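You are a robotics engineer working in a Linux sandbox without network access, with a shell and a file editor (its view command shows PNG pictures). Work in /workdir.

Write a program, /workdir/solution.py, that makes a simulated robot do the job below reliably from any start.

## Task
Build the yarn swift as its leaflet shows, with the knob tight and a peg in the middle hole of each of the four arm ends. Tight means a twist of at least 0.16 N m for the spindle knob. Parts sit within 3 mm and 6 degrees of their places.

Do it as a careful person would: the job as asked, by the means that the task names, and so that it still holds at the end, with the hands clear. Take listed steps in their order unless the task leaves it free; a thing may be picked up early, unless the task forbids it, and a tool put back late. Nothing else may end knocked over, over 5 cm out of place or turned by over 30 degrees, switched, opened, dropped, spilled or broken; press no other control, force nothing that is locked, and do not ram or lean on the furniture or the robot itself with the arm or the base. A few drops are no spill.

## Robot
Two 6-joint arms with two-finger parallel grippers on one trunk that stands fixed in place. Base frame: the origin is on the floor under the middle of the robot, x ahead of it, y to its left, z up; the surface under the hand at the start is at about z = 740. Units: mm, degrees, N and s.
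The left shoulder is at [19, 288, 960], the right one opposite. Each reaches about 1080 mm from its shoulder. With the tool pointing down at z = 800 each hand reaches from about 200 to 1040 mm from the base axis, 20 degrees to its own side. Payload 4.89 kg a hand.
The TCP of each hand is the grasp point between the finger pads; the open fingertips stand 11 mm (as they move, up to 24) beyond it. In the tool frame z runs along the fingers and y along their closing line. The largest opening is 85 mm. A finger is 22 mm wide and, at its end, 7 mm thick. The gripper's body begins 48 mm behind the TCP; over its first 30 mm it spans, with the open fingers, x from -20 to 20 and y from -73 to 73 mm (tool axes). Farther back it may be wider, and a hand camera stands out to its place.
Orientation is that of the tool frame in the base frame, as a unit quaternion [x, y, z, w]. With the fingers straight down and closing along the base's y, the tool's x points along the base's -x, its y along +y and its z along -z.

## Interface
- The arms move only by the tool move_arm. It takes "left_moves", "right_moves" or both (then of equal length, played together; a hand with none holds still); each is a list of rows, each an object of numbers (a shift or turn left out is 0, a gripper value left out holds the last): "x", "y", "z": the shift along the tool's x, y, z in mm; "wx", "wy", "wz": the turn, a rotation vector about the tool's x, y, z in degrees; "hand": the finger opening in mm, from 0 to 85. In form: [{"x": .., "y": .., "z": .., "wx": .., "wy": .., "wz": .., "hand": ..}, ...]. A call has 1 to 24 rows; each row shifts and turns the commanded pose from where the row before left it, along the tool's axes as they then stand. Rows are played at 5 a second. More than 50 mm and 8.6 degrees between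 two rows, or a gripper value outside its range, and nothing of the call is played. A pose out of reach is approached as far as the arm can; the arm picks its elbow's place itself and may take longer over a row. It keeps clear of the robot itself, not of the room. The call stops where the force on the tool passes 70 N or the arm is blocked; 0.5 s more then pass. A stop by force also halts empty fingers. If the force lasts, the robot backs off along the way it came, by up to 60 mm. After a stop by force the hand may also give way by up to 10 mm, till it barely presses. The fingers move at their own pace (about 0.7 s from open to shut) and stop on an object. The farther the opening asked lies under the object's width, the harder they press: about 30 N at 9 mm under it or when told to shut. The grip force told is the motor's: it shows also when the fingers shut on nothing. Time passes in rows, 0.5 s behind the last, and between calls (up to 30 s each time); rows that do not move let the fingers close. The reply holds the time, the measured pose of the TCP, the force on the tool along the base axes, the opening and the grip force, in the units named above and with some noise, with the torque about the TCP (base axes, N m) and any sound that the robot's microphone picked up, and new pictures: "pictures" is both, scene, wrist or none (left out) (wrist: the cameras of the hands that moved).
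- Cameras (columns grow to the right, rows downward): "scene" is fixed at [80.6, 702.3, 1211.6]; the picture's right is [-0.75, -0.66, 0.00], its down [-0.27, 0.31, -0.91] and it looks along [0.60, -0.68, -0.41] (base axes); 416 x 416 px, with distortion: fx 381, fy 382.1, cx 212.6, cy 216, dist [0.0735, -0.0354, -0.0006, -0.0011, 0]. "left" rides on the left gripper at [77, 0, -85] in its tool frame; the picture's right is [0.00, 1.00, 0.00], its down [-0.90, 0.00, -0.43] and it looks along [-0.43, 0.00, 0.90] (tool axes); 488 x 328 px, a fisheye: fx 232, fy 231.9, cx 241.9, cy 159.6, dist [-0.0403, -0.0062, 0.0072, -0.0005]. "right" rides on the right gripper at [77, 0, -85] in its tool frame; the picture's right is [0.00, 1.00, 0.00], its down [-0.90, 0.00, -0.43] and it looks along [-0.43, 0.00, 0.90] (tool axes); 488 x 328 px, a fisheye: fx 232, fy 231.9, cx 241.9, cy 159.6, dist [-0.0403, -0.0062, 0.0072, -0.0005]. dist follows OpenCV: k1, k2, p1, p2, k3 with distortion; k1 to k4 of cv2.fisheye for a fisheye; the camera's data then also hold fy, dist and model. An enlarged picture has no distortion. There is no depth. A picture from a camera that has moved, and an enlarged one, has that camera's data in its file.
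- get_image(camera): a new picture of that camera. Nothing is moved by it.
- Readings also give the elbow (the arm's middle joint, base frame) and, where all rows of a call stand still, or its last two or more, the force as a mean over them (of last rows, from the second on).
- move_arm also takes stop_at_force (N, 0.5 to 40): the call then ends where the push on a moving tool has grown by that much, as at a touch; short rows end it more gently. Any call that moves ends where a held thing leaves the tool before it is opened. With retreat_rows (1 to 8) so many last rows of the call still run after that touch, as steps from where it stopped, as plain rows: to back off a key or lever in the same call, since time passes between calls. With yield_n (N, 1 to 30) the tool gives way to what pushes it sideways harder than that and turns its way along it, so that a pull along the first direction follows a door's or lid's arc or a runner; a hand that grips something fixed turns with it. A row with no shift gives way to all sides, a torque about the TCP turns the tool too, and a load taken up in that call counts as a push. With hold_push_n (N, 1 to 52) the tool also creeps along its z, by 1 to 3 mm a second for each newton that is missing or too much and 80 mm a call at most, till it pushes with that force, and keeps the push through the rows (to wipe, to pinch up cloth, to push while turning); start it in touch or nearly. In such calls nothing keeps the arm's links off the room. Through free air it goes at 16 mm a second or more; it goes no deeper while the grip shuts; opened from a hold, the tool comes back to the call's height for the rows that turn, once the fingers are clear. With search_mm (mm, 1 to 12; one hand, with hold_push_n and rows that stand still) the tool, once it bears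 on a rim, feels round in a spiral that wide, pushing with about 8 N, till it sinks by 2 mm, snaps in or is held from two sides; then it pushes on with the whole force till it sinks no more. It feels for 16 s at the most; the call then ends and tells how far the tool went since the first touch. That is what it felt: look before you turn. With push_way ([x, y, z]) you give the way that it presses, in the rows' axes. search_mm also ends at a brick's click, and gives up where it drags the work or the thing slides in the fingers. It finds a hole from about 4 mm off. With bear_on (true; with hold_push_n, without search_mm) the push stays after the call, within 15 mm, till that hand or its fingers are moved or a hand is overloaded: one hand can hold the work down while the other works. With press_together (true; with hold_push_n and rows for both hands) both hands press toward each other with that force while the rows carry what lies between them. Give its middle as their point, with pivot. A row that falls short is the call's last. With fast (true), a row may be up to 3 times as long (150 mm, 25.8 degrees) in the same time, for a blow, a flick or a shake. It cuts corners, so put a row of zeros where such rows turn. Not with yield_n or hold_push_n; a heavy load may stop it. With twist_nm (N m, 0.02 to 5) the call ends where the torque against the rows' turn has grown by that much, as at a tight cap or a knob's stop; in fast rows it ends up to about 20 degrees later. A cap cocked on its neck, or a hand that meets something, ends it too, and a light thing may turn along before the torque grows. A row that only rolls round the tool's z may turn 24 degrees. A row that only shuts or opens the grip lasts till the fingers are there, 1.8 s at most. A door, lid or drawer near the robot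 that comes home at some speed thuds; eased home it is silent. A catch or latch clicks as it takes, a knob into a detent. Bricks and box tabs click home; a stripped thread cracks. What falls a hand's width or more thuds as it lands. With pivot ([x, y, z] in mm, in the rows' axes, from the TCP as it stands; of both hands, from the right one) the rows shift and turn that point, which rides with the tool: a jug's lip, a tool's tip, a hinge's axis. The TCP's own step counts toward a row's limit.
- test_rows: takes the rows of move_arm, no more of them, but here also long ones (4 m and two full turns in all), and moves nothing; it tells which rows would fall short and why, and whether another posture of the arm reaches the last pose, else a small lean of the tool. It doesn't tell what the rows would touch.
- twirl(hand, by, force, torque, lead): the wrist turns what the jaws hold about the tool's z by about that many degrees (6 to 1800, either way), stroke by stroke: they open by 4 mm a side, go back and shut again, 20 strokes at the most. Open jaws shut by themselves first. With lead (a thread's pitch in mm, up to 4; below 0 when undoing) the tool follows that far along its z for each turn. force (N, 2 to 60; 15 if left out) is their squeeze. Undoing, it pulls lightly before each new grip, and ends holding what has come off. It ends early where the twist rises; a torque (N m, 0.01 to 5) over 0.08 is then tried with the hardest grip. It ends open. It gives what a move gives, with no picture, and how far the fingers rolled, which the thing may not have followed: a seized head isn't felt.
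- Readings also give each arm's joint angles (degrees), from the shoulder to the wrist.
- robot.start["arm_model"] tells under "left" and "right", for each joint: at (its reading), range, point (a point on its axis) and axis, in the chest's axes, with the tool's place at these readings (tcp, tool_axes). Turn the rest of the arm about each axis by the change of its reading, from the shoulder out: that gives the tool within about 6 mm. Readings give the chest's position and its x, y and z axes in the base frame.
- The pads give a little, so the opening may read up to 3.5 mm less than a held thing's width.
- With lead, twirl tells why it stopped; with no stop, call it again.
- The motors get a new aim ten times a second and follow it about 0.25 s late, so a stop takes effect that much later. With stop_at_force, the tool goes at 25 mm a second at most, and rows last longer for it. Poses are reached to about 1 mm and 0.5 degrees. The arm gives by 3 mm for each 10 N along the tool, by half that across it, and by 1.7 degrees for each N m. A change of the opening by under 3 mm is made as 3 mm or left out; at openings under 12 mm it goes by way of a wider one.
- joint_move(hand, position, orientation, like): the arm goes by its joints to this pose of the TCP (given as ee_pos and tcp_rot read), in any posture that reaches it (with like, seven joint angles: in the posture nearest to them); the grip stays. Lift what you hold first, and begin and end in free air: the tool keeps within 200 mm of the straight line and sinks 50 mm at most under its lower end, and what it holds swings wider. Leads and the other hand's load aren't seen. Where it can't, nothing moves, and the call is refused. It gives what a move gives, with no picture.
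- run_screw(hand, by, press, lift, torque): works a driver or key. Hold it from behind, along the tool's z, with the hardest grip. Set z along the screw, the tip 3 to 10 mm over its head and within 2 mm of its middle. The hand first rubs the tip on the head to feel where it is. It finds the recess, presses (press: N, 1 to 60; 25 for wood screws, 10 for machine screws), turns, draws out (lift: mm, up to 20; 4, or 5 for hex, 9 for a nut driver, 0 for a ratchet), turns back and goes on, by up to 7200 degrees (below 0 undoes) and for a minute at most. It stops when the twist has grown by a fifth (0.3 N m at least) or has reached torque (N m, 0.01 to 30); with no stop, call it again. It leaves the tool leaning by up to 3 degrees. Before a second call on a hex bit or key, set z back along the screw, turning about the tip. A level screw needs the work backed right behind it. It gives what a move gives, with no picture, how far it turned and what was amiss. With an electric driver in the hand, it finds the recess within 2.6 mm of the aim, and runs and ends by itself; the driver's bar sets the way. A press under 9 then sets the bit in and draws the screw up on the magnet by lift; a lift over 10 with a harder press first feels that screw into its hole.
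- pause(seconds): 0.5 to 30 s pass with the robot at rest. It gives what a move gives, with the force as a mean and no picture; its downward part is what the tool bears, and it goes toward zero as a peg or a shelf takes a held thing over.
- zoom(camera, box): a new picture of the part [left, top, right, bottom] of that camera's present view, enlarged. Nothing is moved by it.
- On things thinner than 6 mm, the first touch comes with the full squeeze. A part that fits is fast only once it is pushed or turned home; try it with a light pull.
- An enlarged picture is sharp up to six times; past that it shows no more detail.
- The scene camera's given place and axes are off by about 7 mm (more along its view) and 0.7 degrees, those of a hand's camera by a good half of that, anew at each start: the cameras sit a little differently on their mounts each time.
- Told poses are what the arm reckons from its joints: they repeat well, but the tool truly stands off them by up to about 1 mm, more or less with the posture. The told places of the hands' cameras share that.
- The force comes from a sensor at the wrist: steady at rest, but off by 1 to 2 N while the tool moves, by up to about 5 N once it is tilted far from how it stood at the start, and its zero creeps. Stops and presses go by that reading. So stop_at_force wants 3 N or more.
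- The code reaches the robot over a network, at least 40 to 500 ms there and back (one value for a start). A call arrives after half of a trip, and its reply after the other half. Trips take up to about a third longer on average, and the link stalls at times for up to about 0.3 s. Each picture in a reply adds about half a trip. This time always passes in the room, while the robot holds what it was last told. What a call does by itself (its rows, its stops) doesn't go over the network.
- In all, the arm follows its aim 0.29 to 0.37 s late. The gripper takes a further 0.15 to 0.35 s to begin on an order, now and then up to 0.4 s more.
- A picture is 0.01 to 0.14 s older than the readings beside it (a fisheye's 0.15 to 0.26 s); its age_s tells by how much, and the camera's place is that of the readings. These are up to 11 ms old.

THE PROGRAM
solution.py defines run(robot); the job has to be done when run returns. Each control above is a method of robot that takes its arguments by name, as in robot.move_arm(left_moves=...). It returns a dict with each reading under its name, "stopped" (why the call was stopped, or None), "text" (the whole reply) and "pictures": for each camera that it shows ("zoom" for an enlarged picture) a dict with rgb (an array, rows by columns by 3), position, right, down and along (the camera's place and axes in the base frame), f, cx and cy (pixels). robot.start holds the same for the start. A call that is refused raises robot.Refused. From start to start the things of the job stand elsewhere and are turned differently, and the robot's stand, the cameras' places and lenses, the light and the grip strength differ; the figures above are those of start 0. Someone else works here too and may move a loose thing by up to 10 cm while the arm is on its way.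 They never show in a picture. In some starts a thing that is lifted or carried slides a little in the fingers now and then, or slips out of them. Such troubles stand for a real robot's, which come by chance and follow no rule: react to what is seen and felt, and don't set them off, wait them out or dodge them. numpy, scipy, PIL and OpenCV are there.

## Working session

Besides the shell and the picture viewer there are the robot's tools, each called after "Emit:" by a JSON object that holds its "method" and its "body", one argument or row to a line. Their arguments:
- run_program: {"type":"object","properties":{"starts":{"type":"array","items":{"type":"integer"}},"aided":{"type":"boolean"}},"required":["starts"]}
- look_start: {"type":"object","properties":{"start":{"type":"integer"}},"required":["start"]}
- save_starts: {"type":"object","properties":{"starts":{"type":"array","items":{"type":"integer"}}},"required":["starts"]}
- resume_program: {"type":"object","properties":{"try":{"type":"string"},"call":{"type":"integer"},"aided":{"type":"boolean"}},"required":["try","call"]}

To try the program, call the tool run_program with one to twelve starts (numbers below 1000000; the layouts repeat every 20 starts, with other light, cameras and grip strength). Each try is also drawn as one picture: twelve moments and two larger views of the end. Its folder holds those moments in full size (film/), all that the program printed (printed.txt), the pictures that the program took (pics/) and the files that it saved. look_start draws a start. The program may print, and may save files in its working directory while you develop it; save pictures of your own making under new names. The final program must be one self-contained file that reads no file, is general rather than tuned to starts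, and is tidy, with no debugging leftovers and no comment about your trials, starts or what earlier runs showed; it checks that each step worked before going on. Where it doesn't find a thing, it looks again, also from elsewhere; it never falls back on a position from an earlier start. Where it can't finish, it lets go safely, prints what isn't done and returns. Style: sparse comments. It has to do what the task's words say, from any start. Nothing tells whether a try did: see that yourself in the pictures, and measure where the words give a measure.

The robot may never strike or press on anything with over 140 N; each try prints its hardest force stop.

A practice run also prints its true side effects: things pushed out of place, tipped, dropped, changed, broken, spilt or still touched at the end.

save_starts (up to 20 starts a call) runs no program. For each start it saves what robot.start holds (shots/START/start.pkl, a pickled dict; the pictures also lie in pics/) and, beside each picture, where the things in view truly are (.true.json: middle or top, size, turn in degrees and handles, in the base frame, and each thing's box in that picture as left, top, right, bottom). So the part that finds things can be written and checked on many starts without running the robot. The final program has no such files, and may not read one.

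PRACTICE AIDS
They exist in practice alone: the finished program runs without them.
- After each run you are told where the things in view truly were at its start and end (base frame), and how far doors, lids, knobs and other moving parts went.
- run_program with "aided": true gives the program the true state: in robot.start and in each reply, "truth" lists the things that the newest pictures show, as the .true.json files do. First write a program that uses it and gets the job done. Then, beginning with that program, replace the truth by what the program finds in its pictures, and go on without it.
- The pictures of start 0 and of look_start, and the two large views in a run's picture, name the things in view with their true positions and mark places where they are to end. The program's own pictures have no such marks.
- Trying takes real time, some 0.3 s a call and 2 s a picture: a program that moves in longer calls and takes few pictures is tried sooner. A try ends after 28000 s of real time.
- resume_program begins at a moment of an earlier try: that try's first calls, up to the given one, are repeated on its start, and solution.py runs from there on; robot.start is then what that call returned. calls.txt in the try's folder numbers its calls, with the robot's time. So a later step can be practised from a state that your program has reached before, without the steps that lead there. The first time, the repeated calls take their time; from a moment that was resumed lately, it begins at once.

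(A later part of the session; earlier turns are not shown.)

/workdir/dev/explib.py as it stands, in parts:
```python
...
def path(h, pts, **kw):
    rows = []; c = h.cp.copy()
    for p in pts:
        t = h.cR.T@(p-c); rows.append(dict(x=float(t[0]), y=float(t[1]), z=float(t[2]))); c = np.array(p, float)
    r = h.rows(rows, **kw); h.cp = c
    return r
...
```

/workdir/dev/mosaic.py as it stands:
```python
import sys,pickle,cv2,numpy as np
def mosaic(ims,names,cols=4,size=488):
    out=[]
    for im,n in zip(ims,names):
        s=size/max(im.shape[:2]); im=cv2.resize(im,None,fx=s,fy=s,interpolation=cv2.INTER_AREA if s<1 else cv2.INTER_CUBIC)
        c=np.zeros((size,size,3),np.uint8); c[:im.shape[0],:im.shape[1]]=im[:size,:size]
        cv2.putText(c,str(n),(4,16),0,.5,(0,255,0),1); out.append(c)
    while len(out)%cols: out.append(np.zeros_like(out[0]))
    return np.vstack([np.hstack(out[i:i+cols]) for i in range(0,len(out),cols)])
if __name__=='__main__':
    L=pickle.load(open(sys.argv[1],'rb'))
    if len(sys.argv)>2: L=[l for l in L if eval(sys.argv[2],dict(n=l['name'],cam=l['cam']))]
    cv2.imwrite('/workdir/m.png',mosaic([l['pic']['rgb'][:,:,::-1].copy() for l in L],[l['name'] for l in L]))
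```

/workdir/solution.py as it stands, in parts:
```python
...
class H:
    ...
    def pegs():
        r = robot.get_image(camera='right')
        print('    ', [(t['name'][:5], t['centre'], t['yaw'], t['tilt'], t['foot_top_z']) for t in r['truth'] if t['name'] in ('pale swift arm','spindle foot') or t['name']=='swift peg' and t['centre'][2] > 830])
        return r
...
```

View /workdir/m_scene.png

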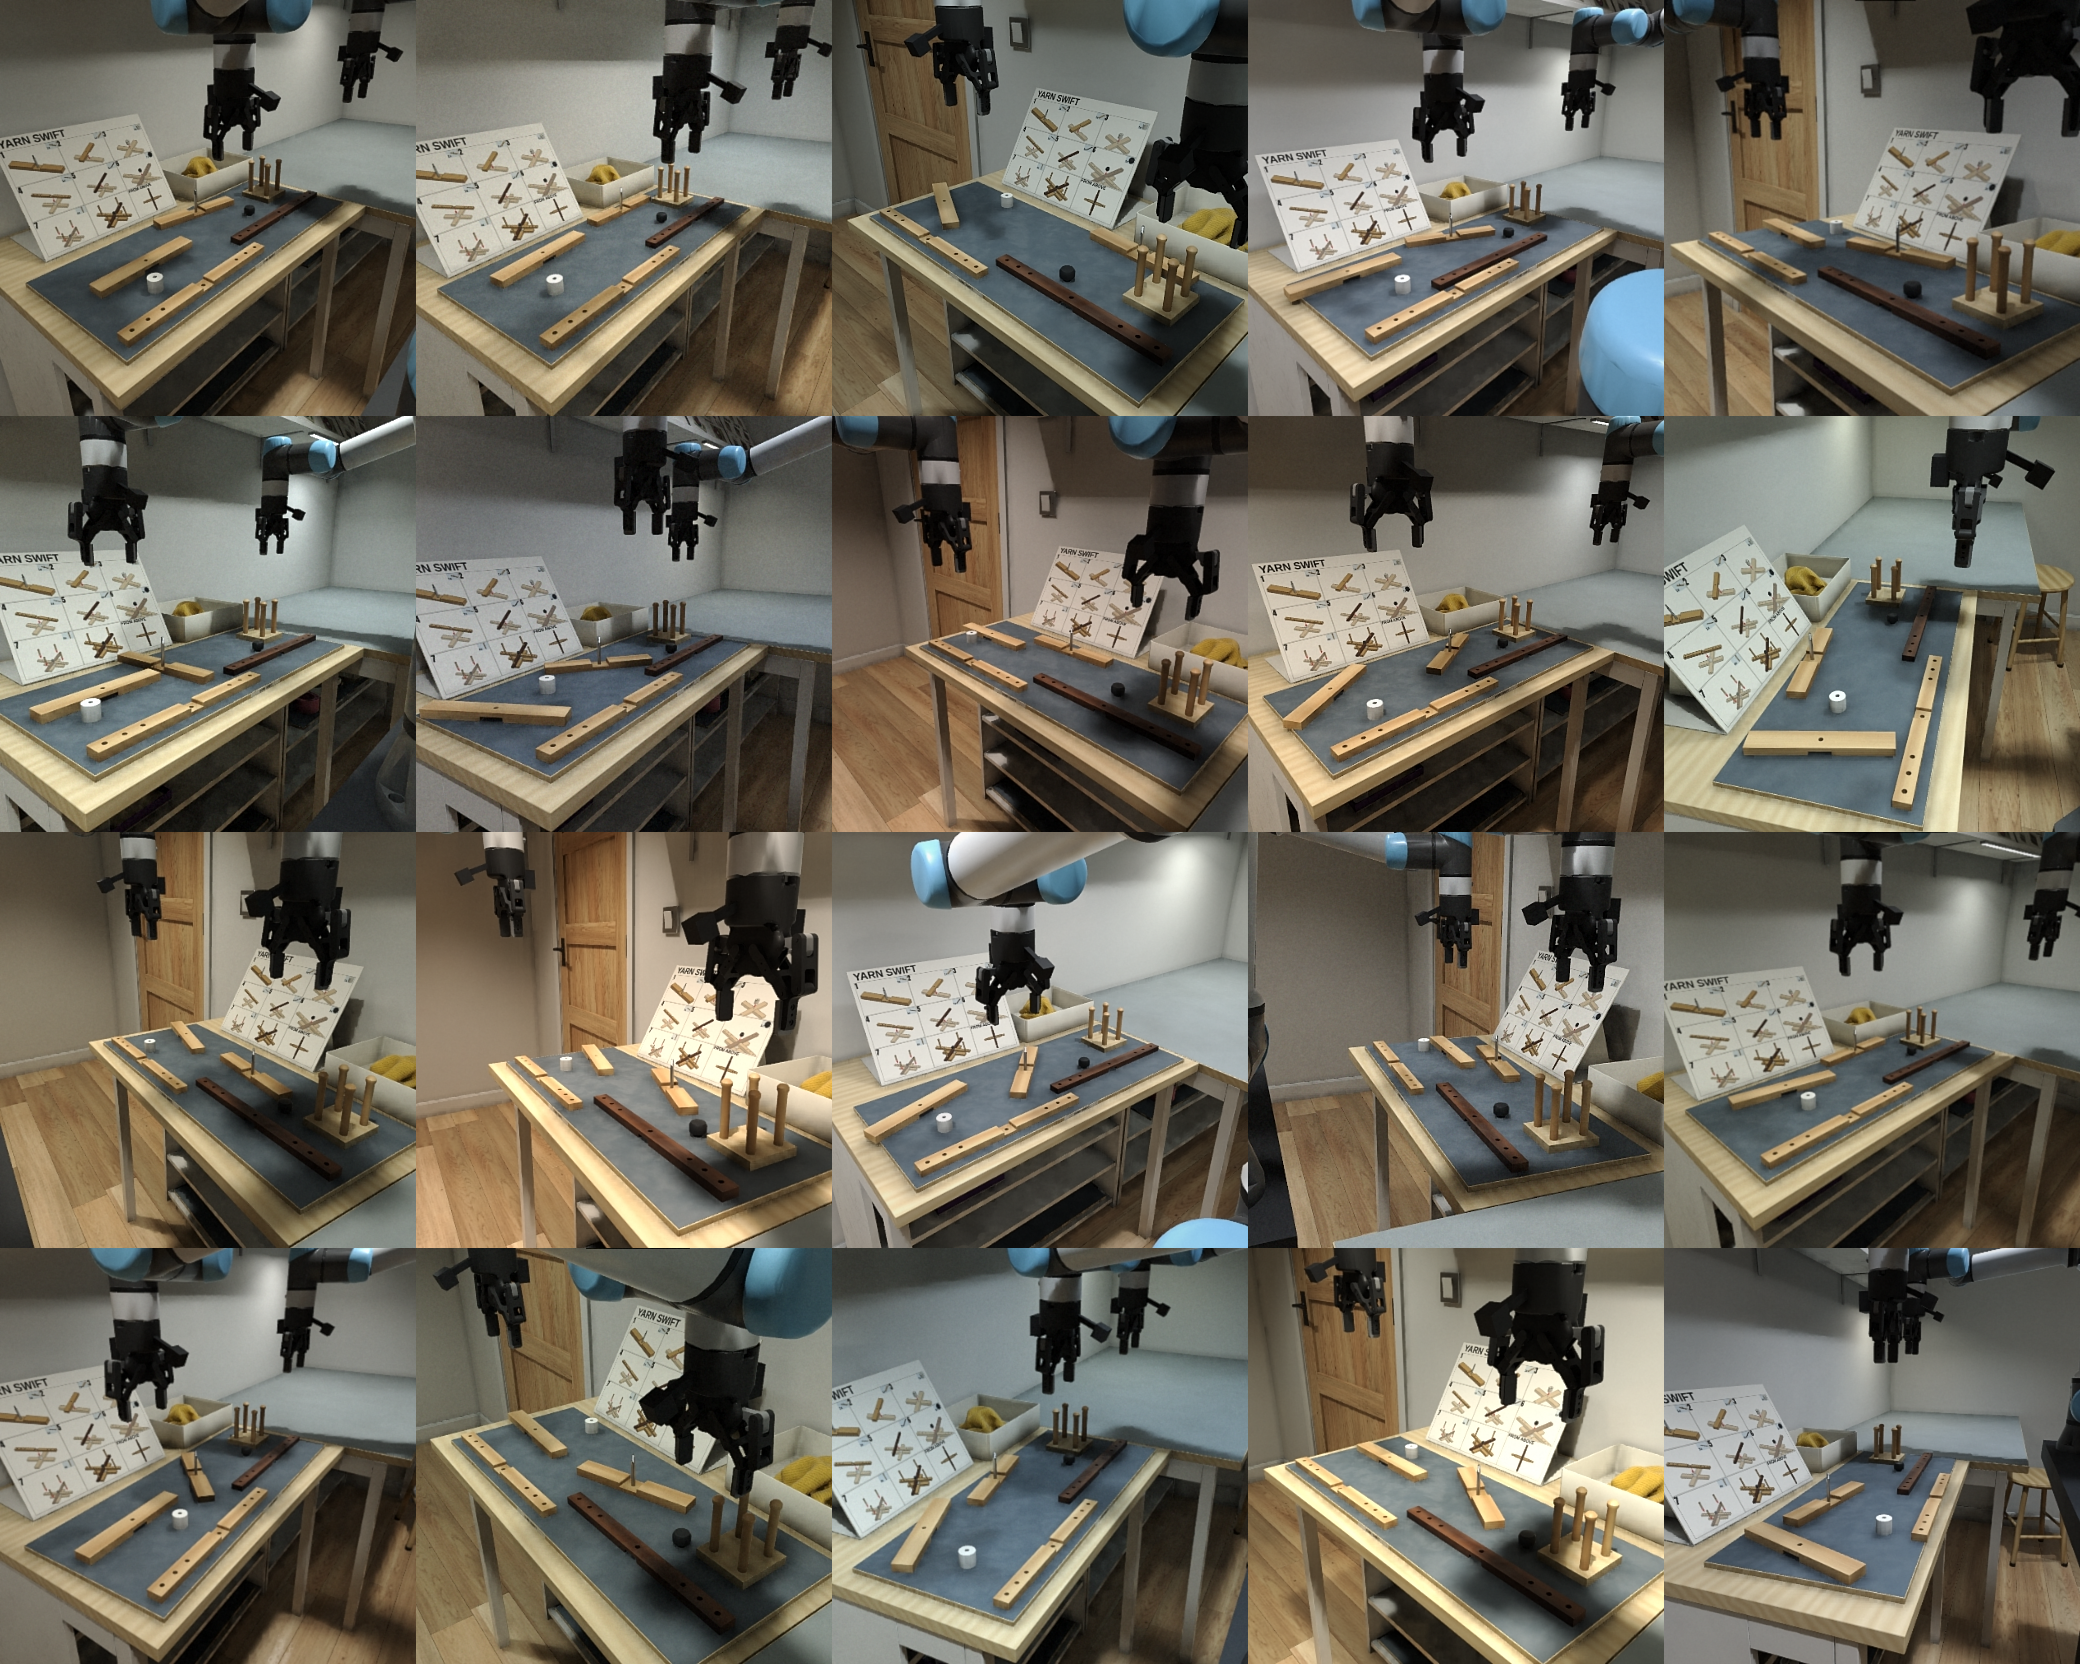

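View /workdir/m_right.png

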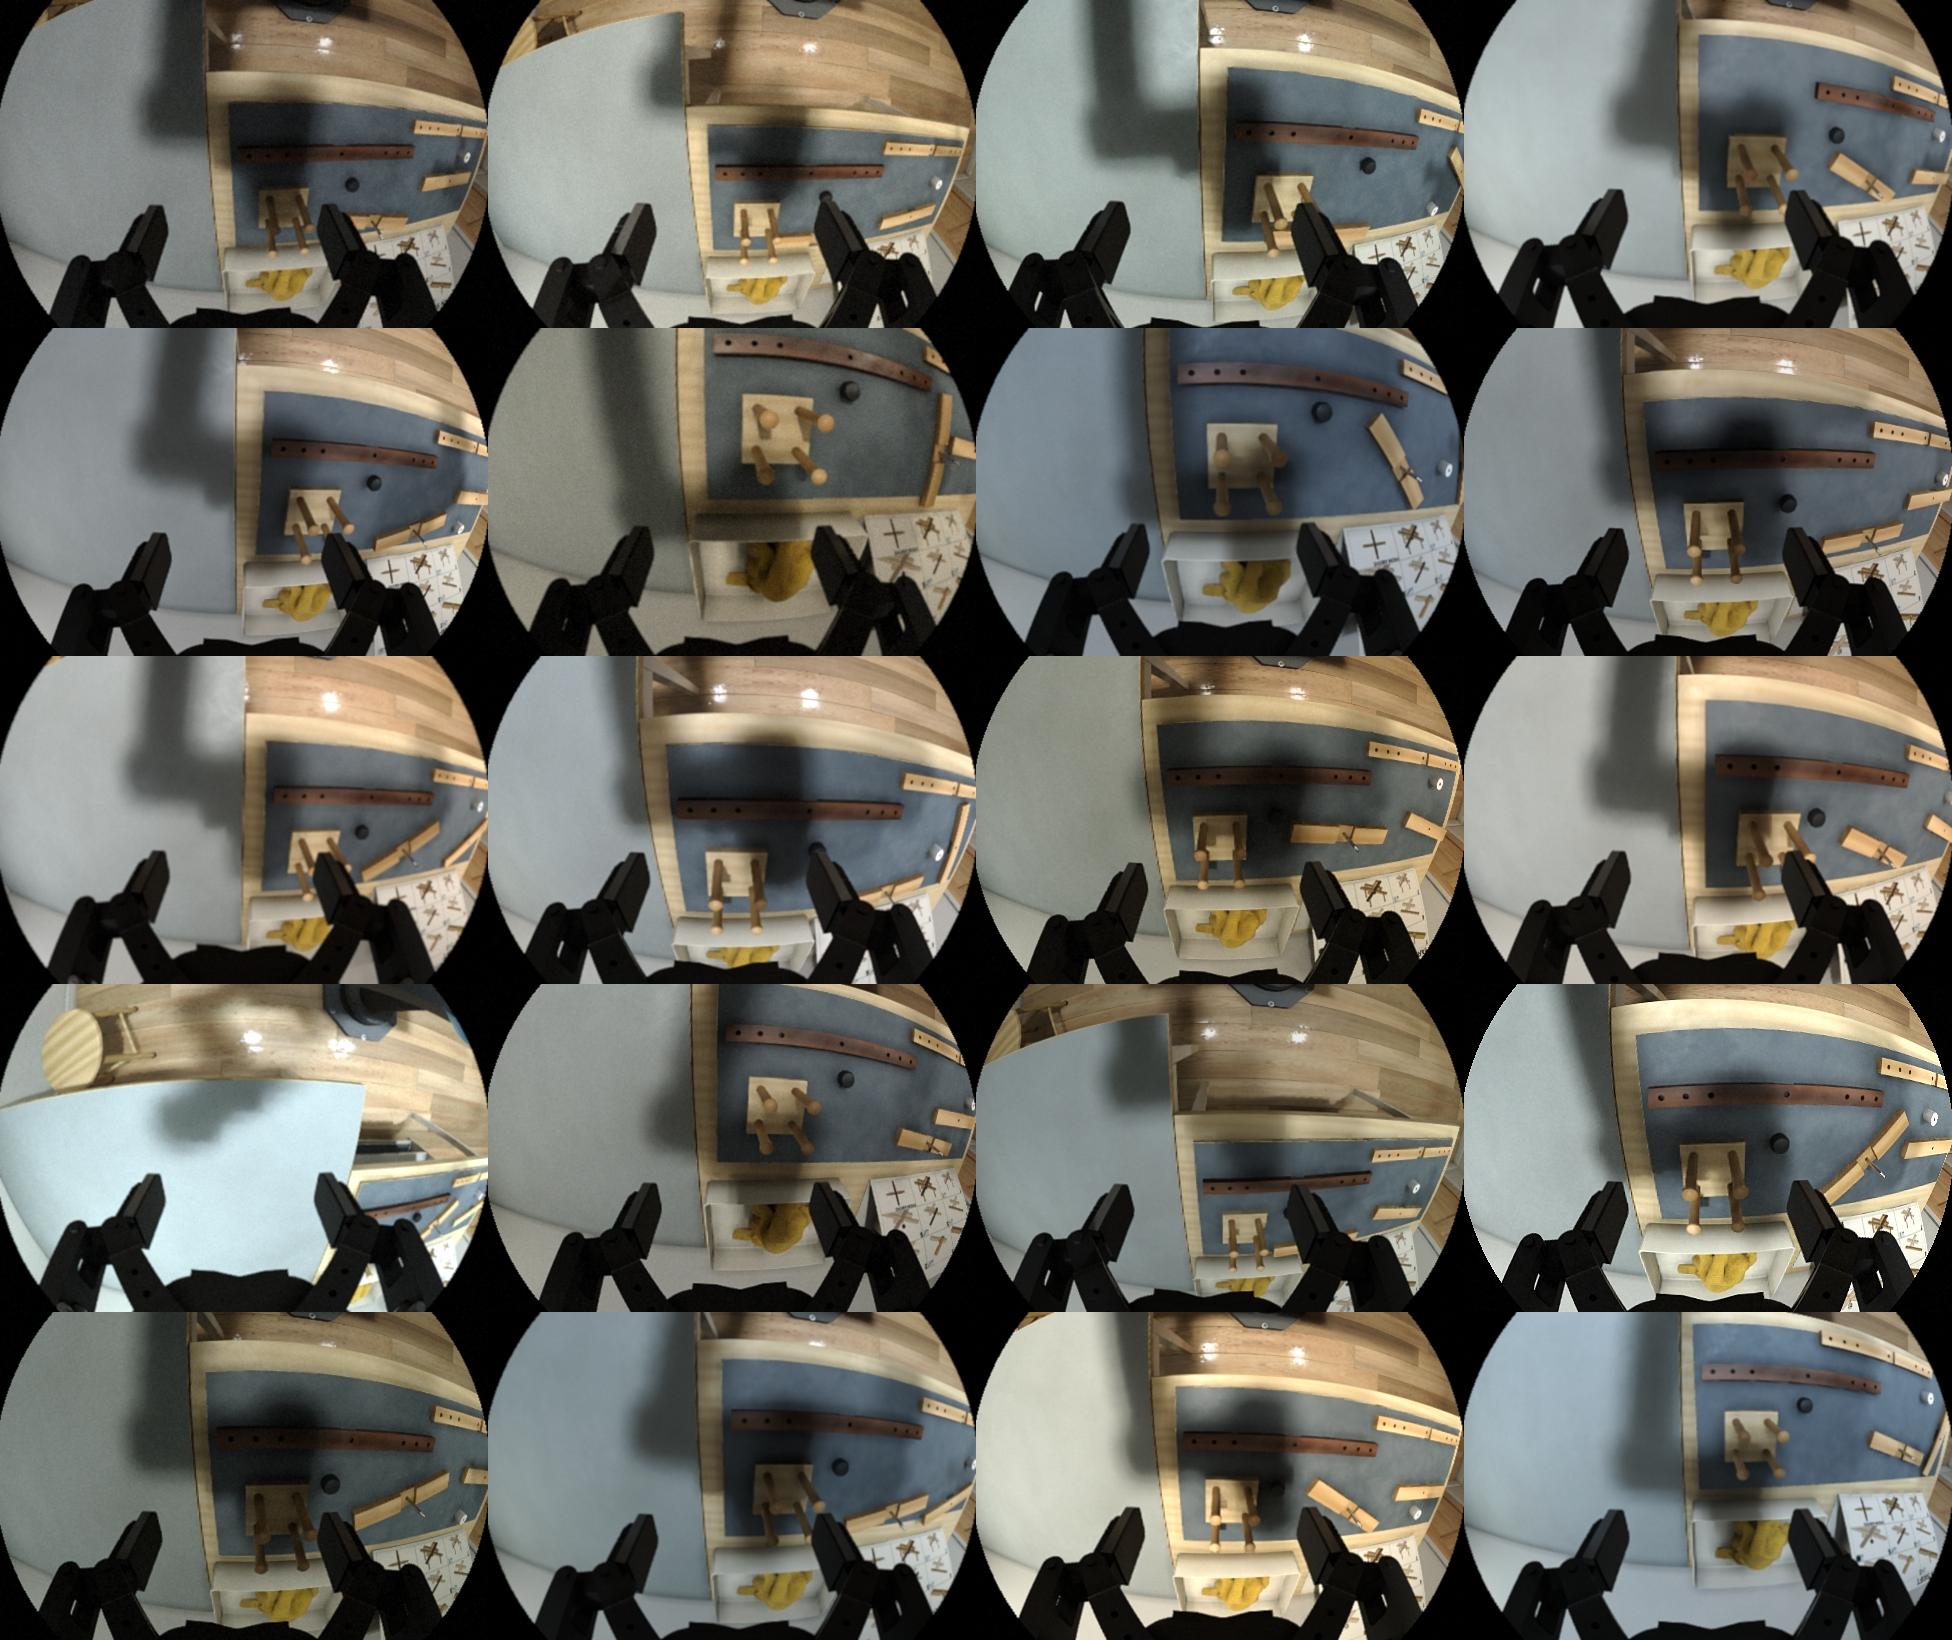

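```bash
mkdir -p /workdir/src; cd /workdir; cat > src/a_base.py <<'EOF'
"""Builds the yarn swift: feet, collar, arms, knob and four pegs. Lengths in mm, angles in degrees."""
from itertools import product

import cv2
import numpy as np
from scipy.ndimage import gaussian_filter1d, map_coordinates
from scipy.optimize import least_squares
from scipy.spatial.transform import Rotation

X, Y, Z = np.eye(3)
MAT_Z = 751.0


class Trouble(Exception):
    """A step did not work out."""


# ---------------------------------------------------------------- poses (4 x 4 matrices)

def shift(x=0.0, y=0.0, z=0.0):
    T = np.eye(4)
    T[:3, 3] = x, y, z
    return T


def turn(axis, angle, about=(0, 0, 0)):
    T = np.eye(4)
    T[:3, :3] = Rotation.from_rotvec(np.asarray(axis, float) * angle, degrees=True).as_matrix()
    T[:3, 3] = about - T[:3, :3] @ about
    return T


def level(x, y, z, yaw=0.0):
    return shift(x, y, z) @ turn(Z, yaw)


def nudge(d):
    return shift(*d[:3]) @ turn(d[3:], 1.0)


def inv(T):
    return np.linalg.inv(T)


def apply(T, points):
    return np.asarray(points, float) @ T[:3, :3].T + T[:3, 3]


def rotvec(T):
    return Rotation.from_matrix(T[:3, :3]).as_rotvec(degrees=True)


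def yaw_of(T):
    return np.degrees(np.arctan2(T[1, 0], T[0, 0]))


def lean_of(T):
    return np.degrees(np.arccos(np.clip(T[2, 2], -1, 1)))


def wrap(angle, period=360):
    return (angle + period / 2) % period - period / 2


def norm(v):
    return np.linalg.norm(v, axis=-1)


def unit(v):
    return v / np.maximum(norm(v), 1e-9)[..., None]


def ring(count):
    a = np.linspace(0, 2 * np.pi, count, endpoint=False)
    return np.c_[np.cos(a), np.sin(a), 0 * a]


DOWN = turn(Y, 180)
EOF
cat > src/b_hand.py <<'EOF'


# ---------------------------------------------------------------- cameras

class View:
    """A picture with its camera, corrected by the error of the camera's mount."""

    def __init__(self, picture, mount=np.zeros(6), tool=None):
        self.picture, self.tool = picture, tool
        self.rgb = picture['rgb'].astype(np.float32)
        self.told = np.eye(4)
        self.told[:3] = np.c_[picture['right'], picture['down'], picture['along'], picture['position']]
        self.correct(mount)

    def correct(self, mount):
        self.pose = self.told @ nudge(mount)
        self.eye = self.pose[:3, 3]
        return self

    def project(self, points):
        pic = self.picture
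        c = (np.asarray(points, float) - self.eye) @ self.pose[:3, :3]
        r = np.maximum(np.hypot(c[..., 0], c[..., 1]), 1e-9)
        k = pic.get('dist')
        if pic.get('model') == 'fisheye':
            t = np.minimum(np.arctan2(r, c[..., 2]), 1.4)
            bent = t * (1 + k[0] * t**2 + k[1] * t**4 + k[2] * t**6 + k[3] * t**8)
        else:
            bent = t = np.minimum(r / np.maximum(c[..., 2], 1e-9), 1.2 if k is not None else 20)
            if k is not None:
                bent = t * (1 + k[0] * t**2 + k[1] * t**4)
        return c[..., :2] * (bent / r)[..., None] * [pic['f'], pic.get('fy', pic['f'])] + [pic['cx'], pic['cy']]

    def sample(self, uv):
        flat = uv.reshape(len(uv), -1, 2).astype(np.float32)
        colours = cv2.remap(self.rgb, flat[..., 0], flat[..., 1], cv2.INTER_LINEAR, borderMode=cv2.BORDER_REPLICATE)
        return colours.reshape(*uv.shape[:-1], 3)


# ---------------------------------------------------------------- hands

def posture(side, T):
    """How far the arm is stretched at this tool pose (817 is straight), and the angle of its last joint."""
    sign = 1 if side == 'left' else -1
    wrist = T[:3, 3] - 242 * T[:3, 2] - [60, 420 * sign, 960]
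    swing = np.arctan2(wrist[1], wrist[0]) + sign * np.arcsin(min(1, 134 / norm(wrist[:2])))
    out = np.array([np.cos(swing), np.sin(swing), 0])
    link = -unit(np.cross(np.cross(Z, out), T[:3, 2]))
    end = wrist - 100 * link
    return np.hypot(end @ out, end[2]), sign * np.degrees(np.arctan2(-T[:3, 1] @ link, -T[:3, 0] @ link))


class Hand:
    def __init__(self, robot, side):
        self.robot, self.side = robot, side
        self.mount = np.zeros(6)
        self.lens = View(robot.start['pictures'][side])
        self.read(robot.start)
        self.camera = inv(self.pose) @ self.lens.told
        self.aim = self.pose

    def read(self, reply):
        def value(name):
            return np.array(reply[f'{self.side}_{name}'], float)
        self.pose = shift(*value('ee_pos'))
        self.pose[:3, :3] = Rotation.from_quat(value('tcp_rot')).as_matrix()
        self.force = value('mean force' if f'{self.side}_mean force' in reply else 'contact_force')
        self.moment, self.width = value('moment'), float(value('width'))
        self.roll = value('joint angles')[6]
        self.stopped = reply['stopped']

    def send(self, rows, **options):
        self.read(self.robot.move_arm(**{f'{self.side}_moves': rows}, **options))
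        if self.stopped or 'hold_push_n' in options:
            self.aim = self.pose
        return not self.stopped

    def follow(self, poses, opening=None, settle=0, **options):
        rows = []
        for T in poses:
            step = inv(self.aim) @ T
            rows.append(dict(zip(('x', 'y', 'z', 'wx', 'wy', 'wz'), map(float, (*step[:3, 3], *rotvec(step))))))
            self.aim = T
        rows += [dict(z=0.0) for _ in range(settle)]
        if opening is not None:
            rows[0]['hand'] = float(opening)
        return all(self.send(rows[i:i + 24], **options) for i in range(0, len(rows), 24))

    def line(self, start, goal, step=45.0, turn_step=8.0):
        """Poses on the straight way, turning the way round that the last joint allows."""
        spin = rotvec(inv(start) @ goal)
        rolled = posture(self.side, start)[1] + spin[2] * (-1 if self.side == 'left' else 1)
        if abs(rolled - posture(self.side, goal)[1]) > 180:
            spin = spin - 360 * unit(spin)
        way = goal[:3, 3] - start[:3, 3]
        count = int(np.ceil(max(1, norm(way) / step, norm(spin) / turn_step)))
        return [shift(*way * k / count) @ start @ turn(spin, k / count) for k in range(1, count + 1)]

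    def move(self, *goals, step=45.0, **options):
        poses = [self.aim]
        for goal in goals:
            poses += self.line(poses[-1], goal, step)
        return self.follow(poses[1:], **options)

    def grip(self, opening):
        self.send([dict(hand=float(opening))])

    def look(self):
        return View(self.robot.get_image(camera=self.side)['pictures'][self.side], self.mount, self.pose)

    def zoom(self, points, margin=8.0):
        """An enlarged picture of these points."""
        self.lens.told = self.pose @ self.camera
        uv = self.lens.correct(self.mount).project(points)
        height, width = self.lens.rgb.shape[:2]
        half = min(max(np.ptp(uv, axis=0).max() / 2 + margin, 32), height / 2)
        u, v = np.clip((uv.min(0) + uv.max(0)) / 2, half, [width - half, height - half])
        box = [int(u - half), int(v - half), int(u + half), int(v + half)]
        return View(self.robot.zoom(camera=self.side, box=box)['pictures']['zoom'], self.mount, self.pose)
EOF
cat > dev/collect.py <<'EOF'

import pickle, time
LOG = []
def keep(name, v, side, truth=None):
    LOG.append(dict(name=name, cam='zoom' if 'model' not in v.picture else side, side=side, pic=v.picture, tool=v.tool, truth=truth))
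def run(robot):
    t0 = time.time()
    H = {s: Hand(robot, s) for s in ('left', 'right')}
    truth = robot.start['truth']
    def T(n): 
        t = [t for t in truth if t['name'] == n][0]
        return level(*t['centre'], t['yaw'])
    B = T('swift board'); B = level(*B[:2,3], 0, wrap(yaw_of(B)+90))
    try:
        for s, sg in (('left',1),('right',-1)):
            H[s].move(B @ level(-40, sg*210, 1050) @ DOWN, settle=2)
        for s in H: keep('survey', H[s].look(), s, truth)
        print('survey', time.time()-t0)
        for s, sg in (('left',1),('right',-1)):
            h = H[s]; o = H['right' if sg > 0 else 'left']
            o.move(B @ level(-100, -sg*420, 1020) @ DOWN)
            P = T('pale swift arm'); e = sg*np.sign(P[1,0])
            holes = apply(P, [[e*k, 0, 8] for k in (110,145,180)])
            for yaw, x, y, z in ((-90,70,40,170),(0,70,-40,170),(90,70,40,170),(90,30,0,75),(0,30,0,75),(-90,30,0,75)):
                h.move(level(*holes[1], yaw) @ DOWN @ shift(-x,-y,-z), settle=2)
                keep(f'cal {yaw} {z}', h.zoom(holes, 14), s)
            h.move(shift(z=100) @ h.aim)
            print('cal', time.time()-t0, robot.pause(seconds=.5)['clock'])
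            for n, half in ((('cross foot',130),('bearing collar',30),('pale swift arm',130)) if sg > 0 else (('dark swift arm',130),('spindle knob',30),('spindle foot',130))):
                P = T(n); G = level(*P[:2,3], 930, wrap(yaw_of(P), 180) if half > 50 else 0) @ DOWN @ shift(-36 if half > 50 else 0)
                if posture(s, G)[0] > 800: continue
                h.move(G, settle=2, opening=50)
                keep(n, h.look(), s)
                keep(n, h.zoom(apply(P, [[-half,-30,0],[half,30,0],[-half,30,0],[half,-30,0]]), 10), s)
            if sg < 0:
                c = np.mean([t['centre'] for t in truth if t['name'] == 'swift peg'], 0)
                h.move(level(*c[:2], 960) @ DOWN @ shift(-50), settle=2, opening=85)
                keep('pegs', h.look(), s); keep('pegs', h.zoom(np.r_[c+ring(8)*60+50*Z, c+ring(8)*70-50*Z]), s)
        print('end', time.time()-t0)
    finally:
        pickle.dump(LOG, open('log.pkl', 'wb'))
EOF
cat src/a_base.py src/b_hand.py dev/collect.py > solution.py
```

```text
(no output)
```

Emit:
{"method": "run_program", "body": {
  "starts": [1,3,5,6,9,10,12,16],
  "aided": true
}}

```text
start 1: the program ran to its end; ended at 76 s after 52 calls; force stops 0; side effects: none; picture: runs/022_start1/film.png
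truly, at the start (base frame, mm): spindle foot middle [887.0, -127.0, 790.0], turned 89.0 degrees; cross foot middle [851.0, 212.0, 760.0], turned -86.0 degrees; bearing collar middle [732.0, 284.0, 766.0], turned -125.0 degrees; pale swift arm middle [625.0, 200.0, 759.0], turned -90.0 degrees; dark swift arm middle [683.0, -185.0, 759.0], turned -90.0 degrees; swift peg middle [777.0, -266.0, 810.0], turned -90.0 degrees; swift peg middle [776.0, -326.0, 810.0], turned -90.0 degrees; swift peg middle [837.0, -266.0, 810.0], turned -90.0 degrees; swift peg middle [836.0, -326.0, 810.0], turned -90.0 degrees; spindle knob middle [748.0, -137.0, 764.0], turned 74.0 degrees; swift board middle [759.0, 9.0, 753.0], turned -90.0 degrees
truly, at the end (base frame, mm): spindle foot middle [887.0, -127.0, 790.0], turned 89.0 degrees; cross foot middle [851.0, 212.0, 760.0], turned -86.0 degrees; bearing collar middle [732.0, 284.0, 766.0], turned -125.0 degrees; pale swift arm middle [625.0, 200.0, 759.0], turned -90.0 degrees; dark swift arm middle [683.0, -185.0, 759.0], turned -90.0 degrees; swift peg middle [777.0, -266.0, 810.0], turned -90.0 degrees; swift peg middle [776.0, -326.0, 810.0], turned -90.0 degrees; swift peg middle [837.0, -266.0, 810.0], turned -90.0 degrees; swift peg middle [836.0, -326.0, 810.0], turned -90.0 degrees; spindle knob middle [748.0, -137.0, 764.0], turned 74.0 degrees; yellow baby jumper middle [1072.0, -259.0, 769.0], its own corners (two of the hem, then the upper outer ends) [[1031.0, -188.0, 746.0], [1138.0, -369.0, 749.0], [1123.0, -229.0, 748.0], [1115.0, -231.0, 745.0]], the middle of its top edge [1109.0, -202.0, 759.0], 21% lying open; finishing basket middle [1075.0, -275.0, 780.0], turned -90.0 degrees; swift board middle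 [759.0, 9.0, 753.0], turned -90.0 degrees
survey 5.469926357269287
cal 29.609803199768066 29.9
cal 68.09655809402466 66.8
end 80.88289213180542

start 3: the program ran to its end; ended at 85 s after 57 calls; force stops 0; side effects: none; picture: runs/022_start3/film.png
truly, at the start (base frame, mm): spindle foot middle [747.0, -21.0, 790.0], turned 65.0 degrees; cross foot middle [747.0, 302.0, 760.0], turned 86.0 degrees; bearing collar middle [609.0, 251.0, 766.0], turned -84.0 degrees; pale swift arm middle [513.0, 192.0, 759.0], turned -90.0 degrees; dark swift arm middle [562.0, -2.0, 759.0], turned -91.0 degrees; swift peg middle [668.0, -273.0, 810.0], turned -90.0 degrees; swift peg middle [668.0, -333.0, 810.0], turned -90.0 degrees; swift peg middle [728.0, -273.0, 810.0], turned -90.0 degrees; swift peg middle [728.0, -333.0, 810.0], turned -90.0 degrees; spindle knob middle [639.0, -147.0, 764.0], turned 119.0 degrees; swift board middle [648.0, 2.0, 753.0], turned -90.0 degrees; swift leaflet middle [968.0, 153.0, 873.0], turned -90.0 degrees
truly, at the end (base frame, mm): spindle foot middle [747.0, -21.0, 790.0], turned 65.0 degrees; cross foot middle [747.0, 302.0, 760.0], turned 86.0 degrees; bearing collar middle [609.0, 251.0, 766.0], turned -84.0 degrees; pale swift arm middle [513.0, 192.0, 759.0], turned -90.0 degrees; dark swift arm middle [562.0, -2.0, 759.0], turned -91.0 degrees; swift peg middle [668.0, -273.0, 810.0], turned -90.0 degrees; swift peg middle [668.0, -333.0, 810.0], turned -90.0 degrees; swift peg middle [728.0, -273.0, 810.0], turned -90.0 degrees; swift peg middle [728.0, -333.0, 810.0], turned -90.0 degrees; spindle knob middle [639.0, -147.0, 764.0], turned 119.0 degrees; yellow baby jumper middle [972.0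, -259.0, 769.0], its own corners (two of the hem, then the upper outer ends) [[931.0, -188.0, 746.0], [1038.0, -369.0, 749.0], [1023.0, -229.0, 748.0], [1015.0, -231.0, 745.0]], the middle of its top edge [1009.0, -202.0, 759.0], 21% lying open; finishing basket middle [975.0, -275.0, 780.0], turned -90.0 degrees; swift board middle [648.0, 2.0, 753.0], turned -90.0 degrees
survey 4.168872117996216
cal 28.83470392227173 28.2
cal 69.50680994987488 68.0
end 90.47309255599976

start 5: the program ran to its end; ended at 84 s after 52 calls; force stops 0; side effects: none; picture: runs/022_start5/film.png
truly, at the start (base frame, mm): spindle foot middle [670.0, 237.0, 790.0], turned 5.0 degrees; cross foot middle [645.0, 415.0, 760.0], turned -90.0 degrees; bearing collar middle [583.0, 481.0, 766.0], turned 72.0 degrees; pale swift arm middle [475.0, 350.0, 759.0], turned -90.0 degrees; dark swift arm middle [536.0, -35.0, 759.0], turned -90.0 degrees; swift peg middle [630.0, -115.0, 810.0], turned -90.0 degrees; swift peg middle [630.0, -175.0, 810.0], turned -90.0 degrees; swift peg middle [690.0, -115.0, 810.0], turned -90.0 degrees; swift peg middle [690.0, -175.0, 810.0], turned -90.0 degrees; spindle knob middle [590.0, -33.0, 764.0], turned -35.0 degrees; swift leaflet middle [925.0, 264.0, 873.0], turned -92.0 degrees; swift board middle [610.0, 160.0, 753.0], turned -90.0 degrees; yellow baby jumper middle [922.0, -109.0, 769.0], its own corners (two of the hem, then the upper outer ends) [[881.0, -38.0, 746.0], [988.0, -220.0, 749.0], [973.0, -80.0, 748.0], [965.0, -81.0, 745.0]], the middle of its top edge [959.0, -52.0, 759.0], 21% lying open; finishing basket middle [925.0, -125.0, 780.0], turned -90.0 degrees
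truly, at the end (base frame, mm): spindle foot middle [670.0, 237.0, 790.0], turned 5.0 degrees; cross foot middle [645.0, 415.0, 760.0], turned -90.0 degrees; bearing collar middle [583.0, 481.0, 766.0], turned 72.0 degrees; pale swift arm middle [475.0, 350.0, 759.0], turned -90.0 degrees; dark swift arm middle [536.0, -35.0, 759.0], turned -90.0 degrees; swift peg middle [630.0, -115.0, 810.0], turned -90.0 degrees; swift peg middle [630.0, -175.0, 810.0], turned -90.0 degrees; swift peg middle [690.0, -115.0, 810.0], turned -90.0 degrees; swift peg middle [690.0, -175.0, 810.0], turned -90.0 degrees; spindle knob middle [590.0, -33.0, 764.0], turned -35.0 degrees; yellow baby jumper middle [922.0, -109.0, 769.0], its own corners (two of the hem, then the upper outer ends) [[881.0, -38.0, 746.0], [988.0, -220.0, 749.0], [973.0, -80.0, 748.0], [965.0, -81.0, 745.0]], the middle of its top edge [959.0, -52.0, 759.0], 21% lying open; finishing basket middle [925.0, -125.0, 780.0], turned -90.0 degrees; swift board middle [610.0, 160.0, 753.0], turned -90.0 degrees
survey 4.691113710403442
cal 31.77650260925293 32.6
cal 74.65020084381104 73.7
end 88.13252234458923

start 6: the program ran to its end; ended at 78 s after 55 calls; force stops 0; side effects: none; picture: runs/022_start6/film.png
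truly, at the start (base frame, mm): spindle foot middle [721.0, 81.0, 790.0], turned -130.0 degrees; cross foot middle [699.0, 395.0, 760.0], turned -154.0 degrees; bearing collar middle [712.0, 261.0, 766.0], turned -55.0 degrees; pale swift arm middle [525.0, 250.0, 759.0], turned -90.0 degrees; dark swift arm middle [586.0, -135.0, 759.0], turned -90.0 degrees; swift peg middle [680.0, -215.0, 810.0], turned -90.0 degrees; swift peg middle [680.0, -275.0, 810.0], turned -90.0 degrees; swift peg middle [740.0, -215.0, 810.0], turned -90.0 degrees; swift peg middle [740.0, -275.0, 810.0], turned -90.0 degrees; spindle knob middle [636.0, -125.0, 764.0], turned -98.0 degrees; yellow baby jumper middle [972.0, -209.0, 769.0], its own corners (two of the hem, then the upper outer ends) [[931.0, -138.0, 746.0], [1038.0, -320.0, 749.0], [1023.0, -180.0, 748.0], [1015.0, -181.0, 745.0]], the middle of its top edge [1009.0, -152.0, 759.0], 21% lying open; swift board middle [660.0, 60.0, 753.0], turned -90.0 degrees; finishing basket middle [975.0, -225.0, 780.0], turned -90.0 degrees
truly, at the end (base frame, mm): spindle foot middle [721.0, 81.0, 790.0], turned -130.0 degrees; cross foot middle [699.0, 395.0, 760.0], turned -154.0 degrees; bearing collar middle [712.0, 261.0, 766.0], turned -55.0 degrees; pale swift arm middle [525.0, 250.0, 759.0], turned -90.0 degrees; dark swift arm middle [586.0, -135.0, 759.0], turned -90.0 degrees; swift peg middle [680.0, -215.0, 810.0], turned -90.0 degrees; swift peg middle [680.0, -275.0, 810.0], turned -90.0 degrees; swift peg middle [740.0, -215.0, 810.0], turned -90.0 degrees; swift peg middle [740.0, -275.0, 810.0], turned -90.0 degrees; spindle knob middle [636.0, -125.0, 764.0], turned -98.0 degrees; yellow baby jumper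 middle [972.0, -209.0, 769.0], its own corners (two of the hem, then the upper outer ends) [[931.0, -138.0, 746.0], [1038.0, -320.0, 749.0], [1023.0, -180.0, 748.0], [1015.0, -181.0, 745.0]], the middle of its top edge [1009.0, -152.0, 759.0], 21% lying open; finishing basket middle [975.0, -225.0, 780.0], turned -90.0 degrees; swift board middle [660.0, 60.0, 753.0], turned -90.0 degrees
survey 4.387937068939209
cal 29.22433638572693 28.6
cal 69.02767610549927 65.2
end 86.41106986999512

start 9: the program ran to its end; ended at 77 s after 52 calls; force stops 0; side effects: none; picture: runs/022_start9/film.png
truly, at the start (base frame, mm): spindle foot middle [905.0, 171.0, 790.0], turned -83.0 degrees; cross foot middle [794.0, 412.0, 760.0], turned 12.0 degrees; bearing collar middle [798.0, 307.0, 766.0], turned -149.0 degrees; pale swift arm middle [632.0, 303.0, 759.0], turned -90.0 degrees; dark swift arm middle [690.0, -83.0, 759.0], turned -90.0 degrees; swift peg middle [784.0, -164.0, 810.0], turned -90.0 degrees; swift peg middle [783.0, -224.0, 810.0], turned -90.0 degrees; swift peg middle [844.0, -164.0, 810.0], turned -90.0 degrees; swift peg middle [843.0, -224.0, 810.0], turned -90.0 degrees; spindle knob middle [765.0, -56.0, 764.0], turned 142.0 degrees; swift board middle [766.0, 112.0, 753.0], turned -90.0 degrees
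truly, at the end (base frame, mm): spindle foot middle [905.0, 171.0, 790.0], turned -83.0 degrees; cross foot middle [794.0, 412.0, 760.0], turned 12.0 degrees; bearing collar middle [798.0, 307.0, 766.0], turned -149.0 degrees; pale swift arm middle [632.0, 303.0, 759.0], turned -90.0 degrees; dark swift arm middle [690.0, -83.0, 759.0], turned -90.0 degrees; swift peg middle [784.0, -164.0, 810.0], turned -90.0 degrees; swift peg middle [783.0, -224.0, 810.0], turned -90.0 degrees; swift peg middle [844.0, -164.0, 810.0], turned -90.0 degrees; swift peg middle [843.0, -224.0, 810.0], turned -90.0 degrees; spindle knob middle [765.0, -56.0, 764.0], turned 142.0 degrees; yellow baby jumper middle [1072.0, -159.0, 769.0], its own corners (two of the hem, then the upper outer ends) [[1031.0, -88.0, 746.0], [1138.0, -270.0, 749.0], [1123.0, -130.0, 748.0], [1115.0, -131.0, 745.0]], the middle of its top edge [1109.0, -102.0, 759.0], 21% lying open; finishing basket middle [1075.0, -175.0, 780.0], turned -90.0 degrees; swift board middle [766.0, 112.0, 753.0], turned -90.0 degrees
survey 5.303674697875977
cal 31.142587184906006 30.0
cal 70.52101922035217 67.5
end 82.94756412506104

start 10: the program ran to its end; ended at 87 s after 55 calls; force stops 0; side effects: none; picture: runs/022_start10/film.png
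truly, at the start (base frame, mm): spindle foot middle [715.0, -30.0, 790.0], turned -94.0 degrees; cross foot middle [711.0, 299.0, 760.0], turned -104.0 degrees; bearing collar middle [573.0, 268.0, 766.0], turned 87.0 degrees; pale swift arm middle [520.0, 190.0, 759.0], turned -89.0 degrees; dark swift arm middle [590.0, -194.0, 759.0], turned -89.0 degrees; swift peg middle [686.0, -271.0, 810.0], turned -89.0 degrees; swift peg middle [687.0, -331.0, 810.0], turned -89.0 degrees; swift peg middle [746.0, -270.0, 810.0], turned -89.0 degrees; swift peg middle [747.0, -330.0, 810.0], turned -89.0 degrees; spindle knob middle [669.0, -197.0, 764.0], turned -89.0 degrees; swift board middle [659.0, 3.0, 753.0], turned -89.0 degrees
truly, at the end (base frame, mm): spindle foot middle [715.0, -30.0, 790.0], turned -94.0 degrees; cross foot middle [711.0, 299.0, 760.0], turned -104.0 degrees; bearing collar middle [573.0, 268.0, 766.0], turned 87.0 degrees; pale swift arm middle [520.0, 190.0, 759.0], turned -89.0 degrees; dark swift arm middle [590.0, -194.0, 759.0], turned -89.0 degrees; swift peg middle [686.0, -271.0, 810.0], turned -89.0 degrees; swift peg middle [687.0, -331.0, 810.0], turned -89.0 degrees; swift peg middle [746.0, -270.0, 810.0], turned -89.0 degrees; swift peg middle [747.0, -330.0, 810.0], turned -89.0 degrees; spindle knob middle [669.0, -197.0, 764.0], turned -89.0 degrees; yellow baby jumper middle [972.0, -259.0, 769.0], its own corners (two of the hem, then the upper outer ends) [[931.0, -188.0, 746.0], [1038.0, -370.0, 749.0], [1023.0, -230.0, 748.0], [1015.0, -231.0, 745.0]], the middle of its top edge [1009.0, -202.0, 759.0], 21% lying open; finishing basket middle [975.0, -275.0, 780.0], turned -90.0 degrees; swift board middle [659.0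, 3.0, 753.0], turned -89.0 degrees
survey 4.47861123085022
cal 29.357731342315674 30.3
cal 74.05407762527466 71.8
end 94.7869815826416

start 12: the program ran to its end; ended at 73 s after 52 calls; force stops 0; side effects: none; picture: runs/022_start12/film.png
truly, at the start (base frame, mm): spindle foot middle [798.0, 50.0, 790.0], turned -45.0 degrees; cross foot middle [801.0, 348.0, 760.0], turned -75.0 degrees; bearing collar middle [707.0, 336.0, 766.0], turned -59.0 degrees; pale swift arm middle [613.0, 240.0, 759.0], turned -90.0 degrees; dark swift arm middle [675.0, -145.0, 759.0], turned -90.0 degrees; swift peg middle [769.0, -225.0, 810.0], turned -90.0 degrees; swift peg middle [769.0, -285.0, 810.0], turned -90.0 degrees; swift peg middle [829.0, -225.0, 810.0], turned -90.0 degrees; swift peg middle [829.0, -285.0, 810.0], turned -90.0 degrees; spindle knob middle [724.0, -97.0, 764.0], turned -166.0 degrees; swift board middle [748.0, 50.0, 753.0], turned -90.0 degrees
truly, at the end (base frame, mm): spindle foot middle [798.0, 50.0, 790.0], turned -45.0 degrees; cross foot middle [801.0, 348.0, 760.0], turned -75.0 degrees; bearing collar middle [707.0, 336.0, 766.0], turned -59.0 degrees; pale swift arm middle [613.0, 240.0, 759.0], turned -90.0 degrees; dark swift arm middle [675.0, -145.0, 759.0], turned -90.0 degrees; swift peg middle [769.0, -225.0, 810.0], turned -90.0 degrees; swift peg middle [769.0, -285.0, 810.0], turned -90.0 degrees; swift peg middle [829.0, -225.0, 810.0], turned -90.0 degrees; swift peg middle [829.0, -285.0, 810.0], turned -90.0 degrees; spindle knob middle [724.0, -97.0, 764.0], turned -166.0 degrees; yellow baby jumper middle [1072.0, -209.0, 769.0], its own corners (two of the hem, then the upper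 outer ends) [[1031.0, -138.0, 746.0], [1138.0, -320.0, 749.0], [1123.0, -180.0, 748.0], [1115.0, -181.0, 745.0]], the middle of its top edge [1109.0, -152.0, 759.0], 21% lying open; finishing basket middle [1075.0, -225.0, 780.0], turned -90.0 degrees; swift board middle [748.0, 50.0, 753.0], turned -90.0 degrees
survey 5.875089883804321
cal 30.639371871948242 29.8
cal 68.11624670028687 64.5
end 80.76695799827576

start 16: the program ran to its end; ended at 83 s after 56 calls; force stops 0; side effects: none; picture: runs/022_start16/film.png
truly, at the start (base frame, mm): spindle foot middle [703.0, 18.0, 790.0], turned -70.0 degrees; cross foot middle [656.0, 354.0, 760.0], turned -93.0 degrees; bearing collar middle [779.0, 295.0, 766.0], turned -140.0 degrees; pale swift arm middle [521.0, 234.0, 759.0], turned -89.0 degrees; dark swift arm middle [588.0, -150.0, 759.0], turned -89.0 degrees; swift peg middle [684.0, -229.0, 810.0], turned -89.0 degrees; swift peg middle [684.0, -289.0, 810.0], turned -89.0 degrees; swift peg middle [744.0, -228.0, 810.0], turned -89.0 degrees; swift peg middle [744.0, -288.0, 810.0], turned -89.0 degrees; spindle knob middle [664.0, -173.0, 764.0], turned -74.0 degrees; swift board middle [659.0, 46.0, 753.0], turned -89.0 degrees
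truly, at the end (base frame, mm): spindle foot middle [703.0, 18.0, 790.0], turned -70.0 degrees; cross foot middle [656.0, 354.0, 760.0], turned -93.0 degrees; bearing collar middle [779.0, 295.0, 766.0], turned -140.0 degrees; pale swift arm middle [521.0, 234.0, 759.0], turned -89.0 degrees; dark swift arm middle [588.0, -150.0, 759.0], turned -89.0 degrees; swift peg middle [684.0, -229.0, 810.0], turned -89.0 degrees; swift peg middle [684.0, -289.0, 810.0], turned -89.0 degrees; swift peg middle [744.0, -228.0, 810.0], turned -89.0 degrees; swift peg middle [744.0, -288.0, 810.0], turned -89.0 degrees; spindle knob middle [664.0, -173.0, 764.0], turned -74.0 degrees; yellow baby jumper middle [972.0, -209.0, 769.0], its own corners (two of the hem, then the upper outer ends) [[931.0, -138.0, 746.0], [1038.0, -319.0, 749.0], [1023.0, -179.0, 748.0], [1015.0, -181.0, 745.0]], the middle of its top edge [1009.0, -152.0, 759.0], 21% lying open; finishing basket middle [975.0, -225.0, 780.0], turned -90.0 degrees; swift board middle [659.0, 46.0, 753.0], turned -89.0 degrees
survey 4.550728797912598
cal 29.47199058532715 29.0
cal 71.26297950744629 69.8
end 87.79032015800476
```

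```bash
cd /workdir; ls runs
```

```text
002_start5
003_start9
004_start0
005_start0
006_start0
007_start0
008_start0
009_start0
010_start1
011_start0
012_start0
013_start0
014_start0
015_start0
016_start0
017_start0
018_start0
019_start0
020_start0
021_start0
022_start1
022_start10
022_start12
022_start16
022_start3
022_start5
022_start6
022_start9
```

```bash
cd /workdir; cat > dev/lib.py <<'EOF'
import glob, pickle, sys
for f in sorted(glob.glob('/workdir/src/[a-f]_*.py')): exec(compile(open(f).read(), f, 'exec'))
np.set_printoptions(precision=2, suppress=True, linewidth=200)
sys.path.insert(0, '/workdir/dev')
from mosaic import mosaic
def load(run): return pickle.load(open(glob.glob(f'/workdir/runs/{run}/log.pkl')[0], 'rb'))
def show(ims, names=None, cols=4, size=488, out='/workdir/m.png'):
    ims = [np.ascontiguousarray(np.clip(i, 0, 255).astype(np.uint8)[:, :, ::-1]) for i in ims]
    cv2.imwrite(out, mosaic(ims, names or ['']*len(ims), cols, size))
def true_pose(truth, n, k=0):
    t = [t for t in truth if t['name'] == n][k]
    return level(*t['centre'], t['yaw'])
EOF
python3 dev/mosaic.py runs/022_start10/log.pkl "not n.startswith('cal') or '90' not in n"
```

```text
(no output)
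```

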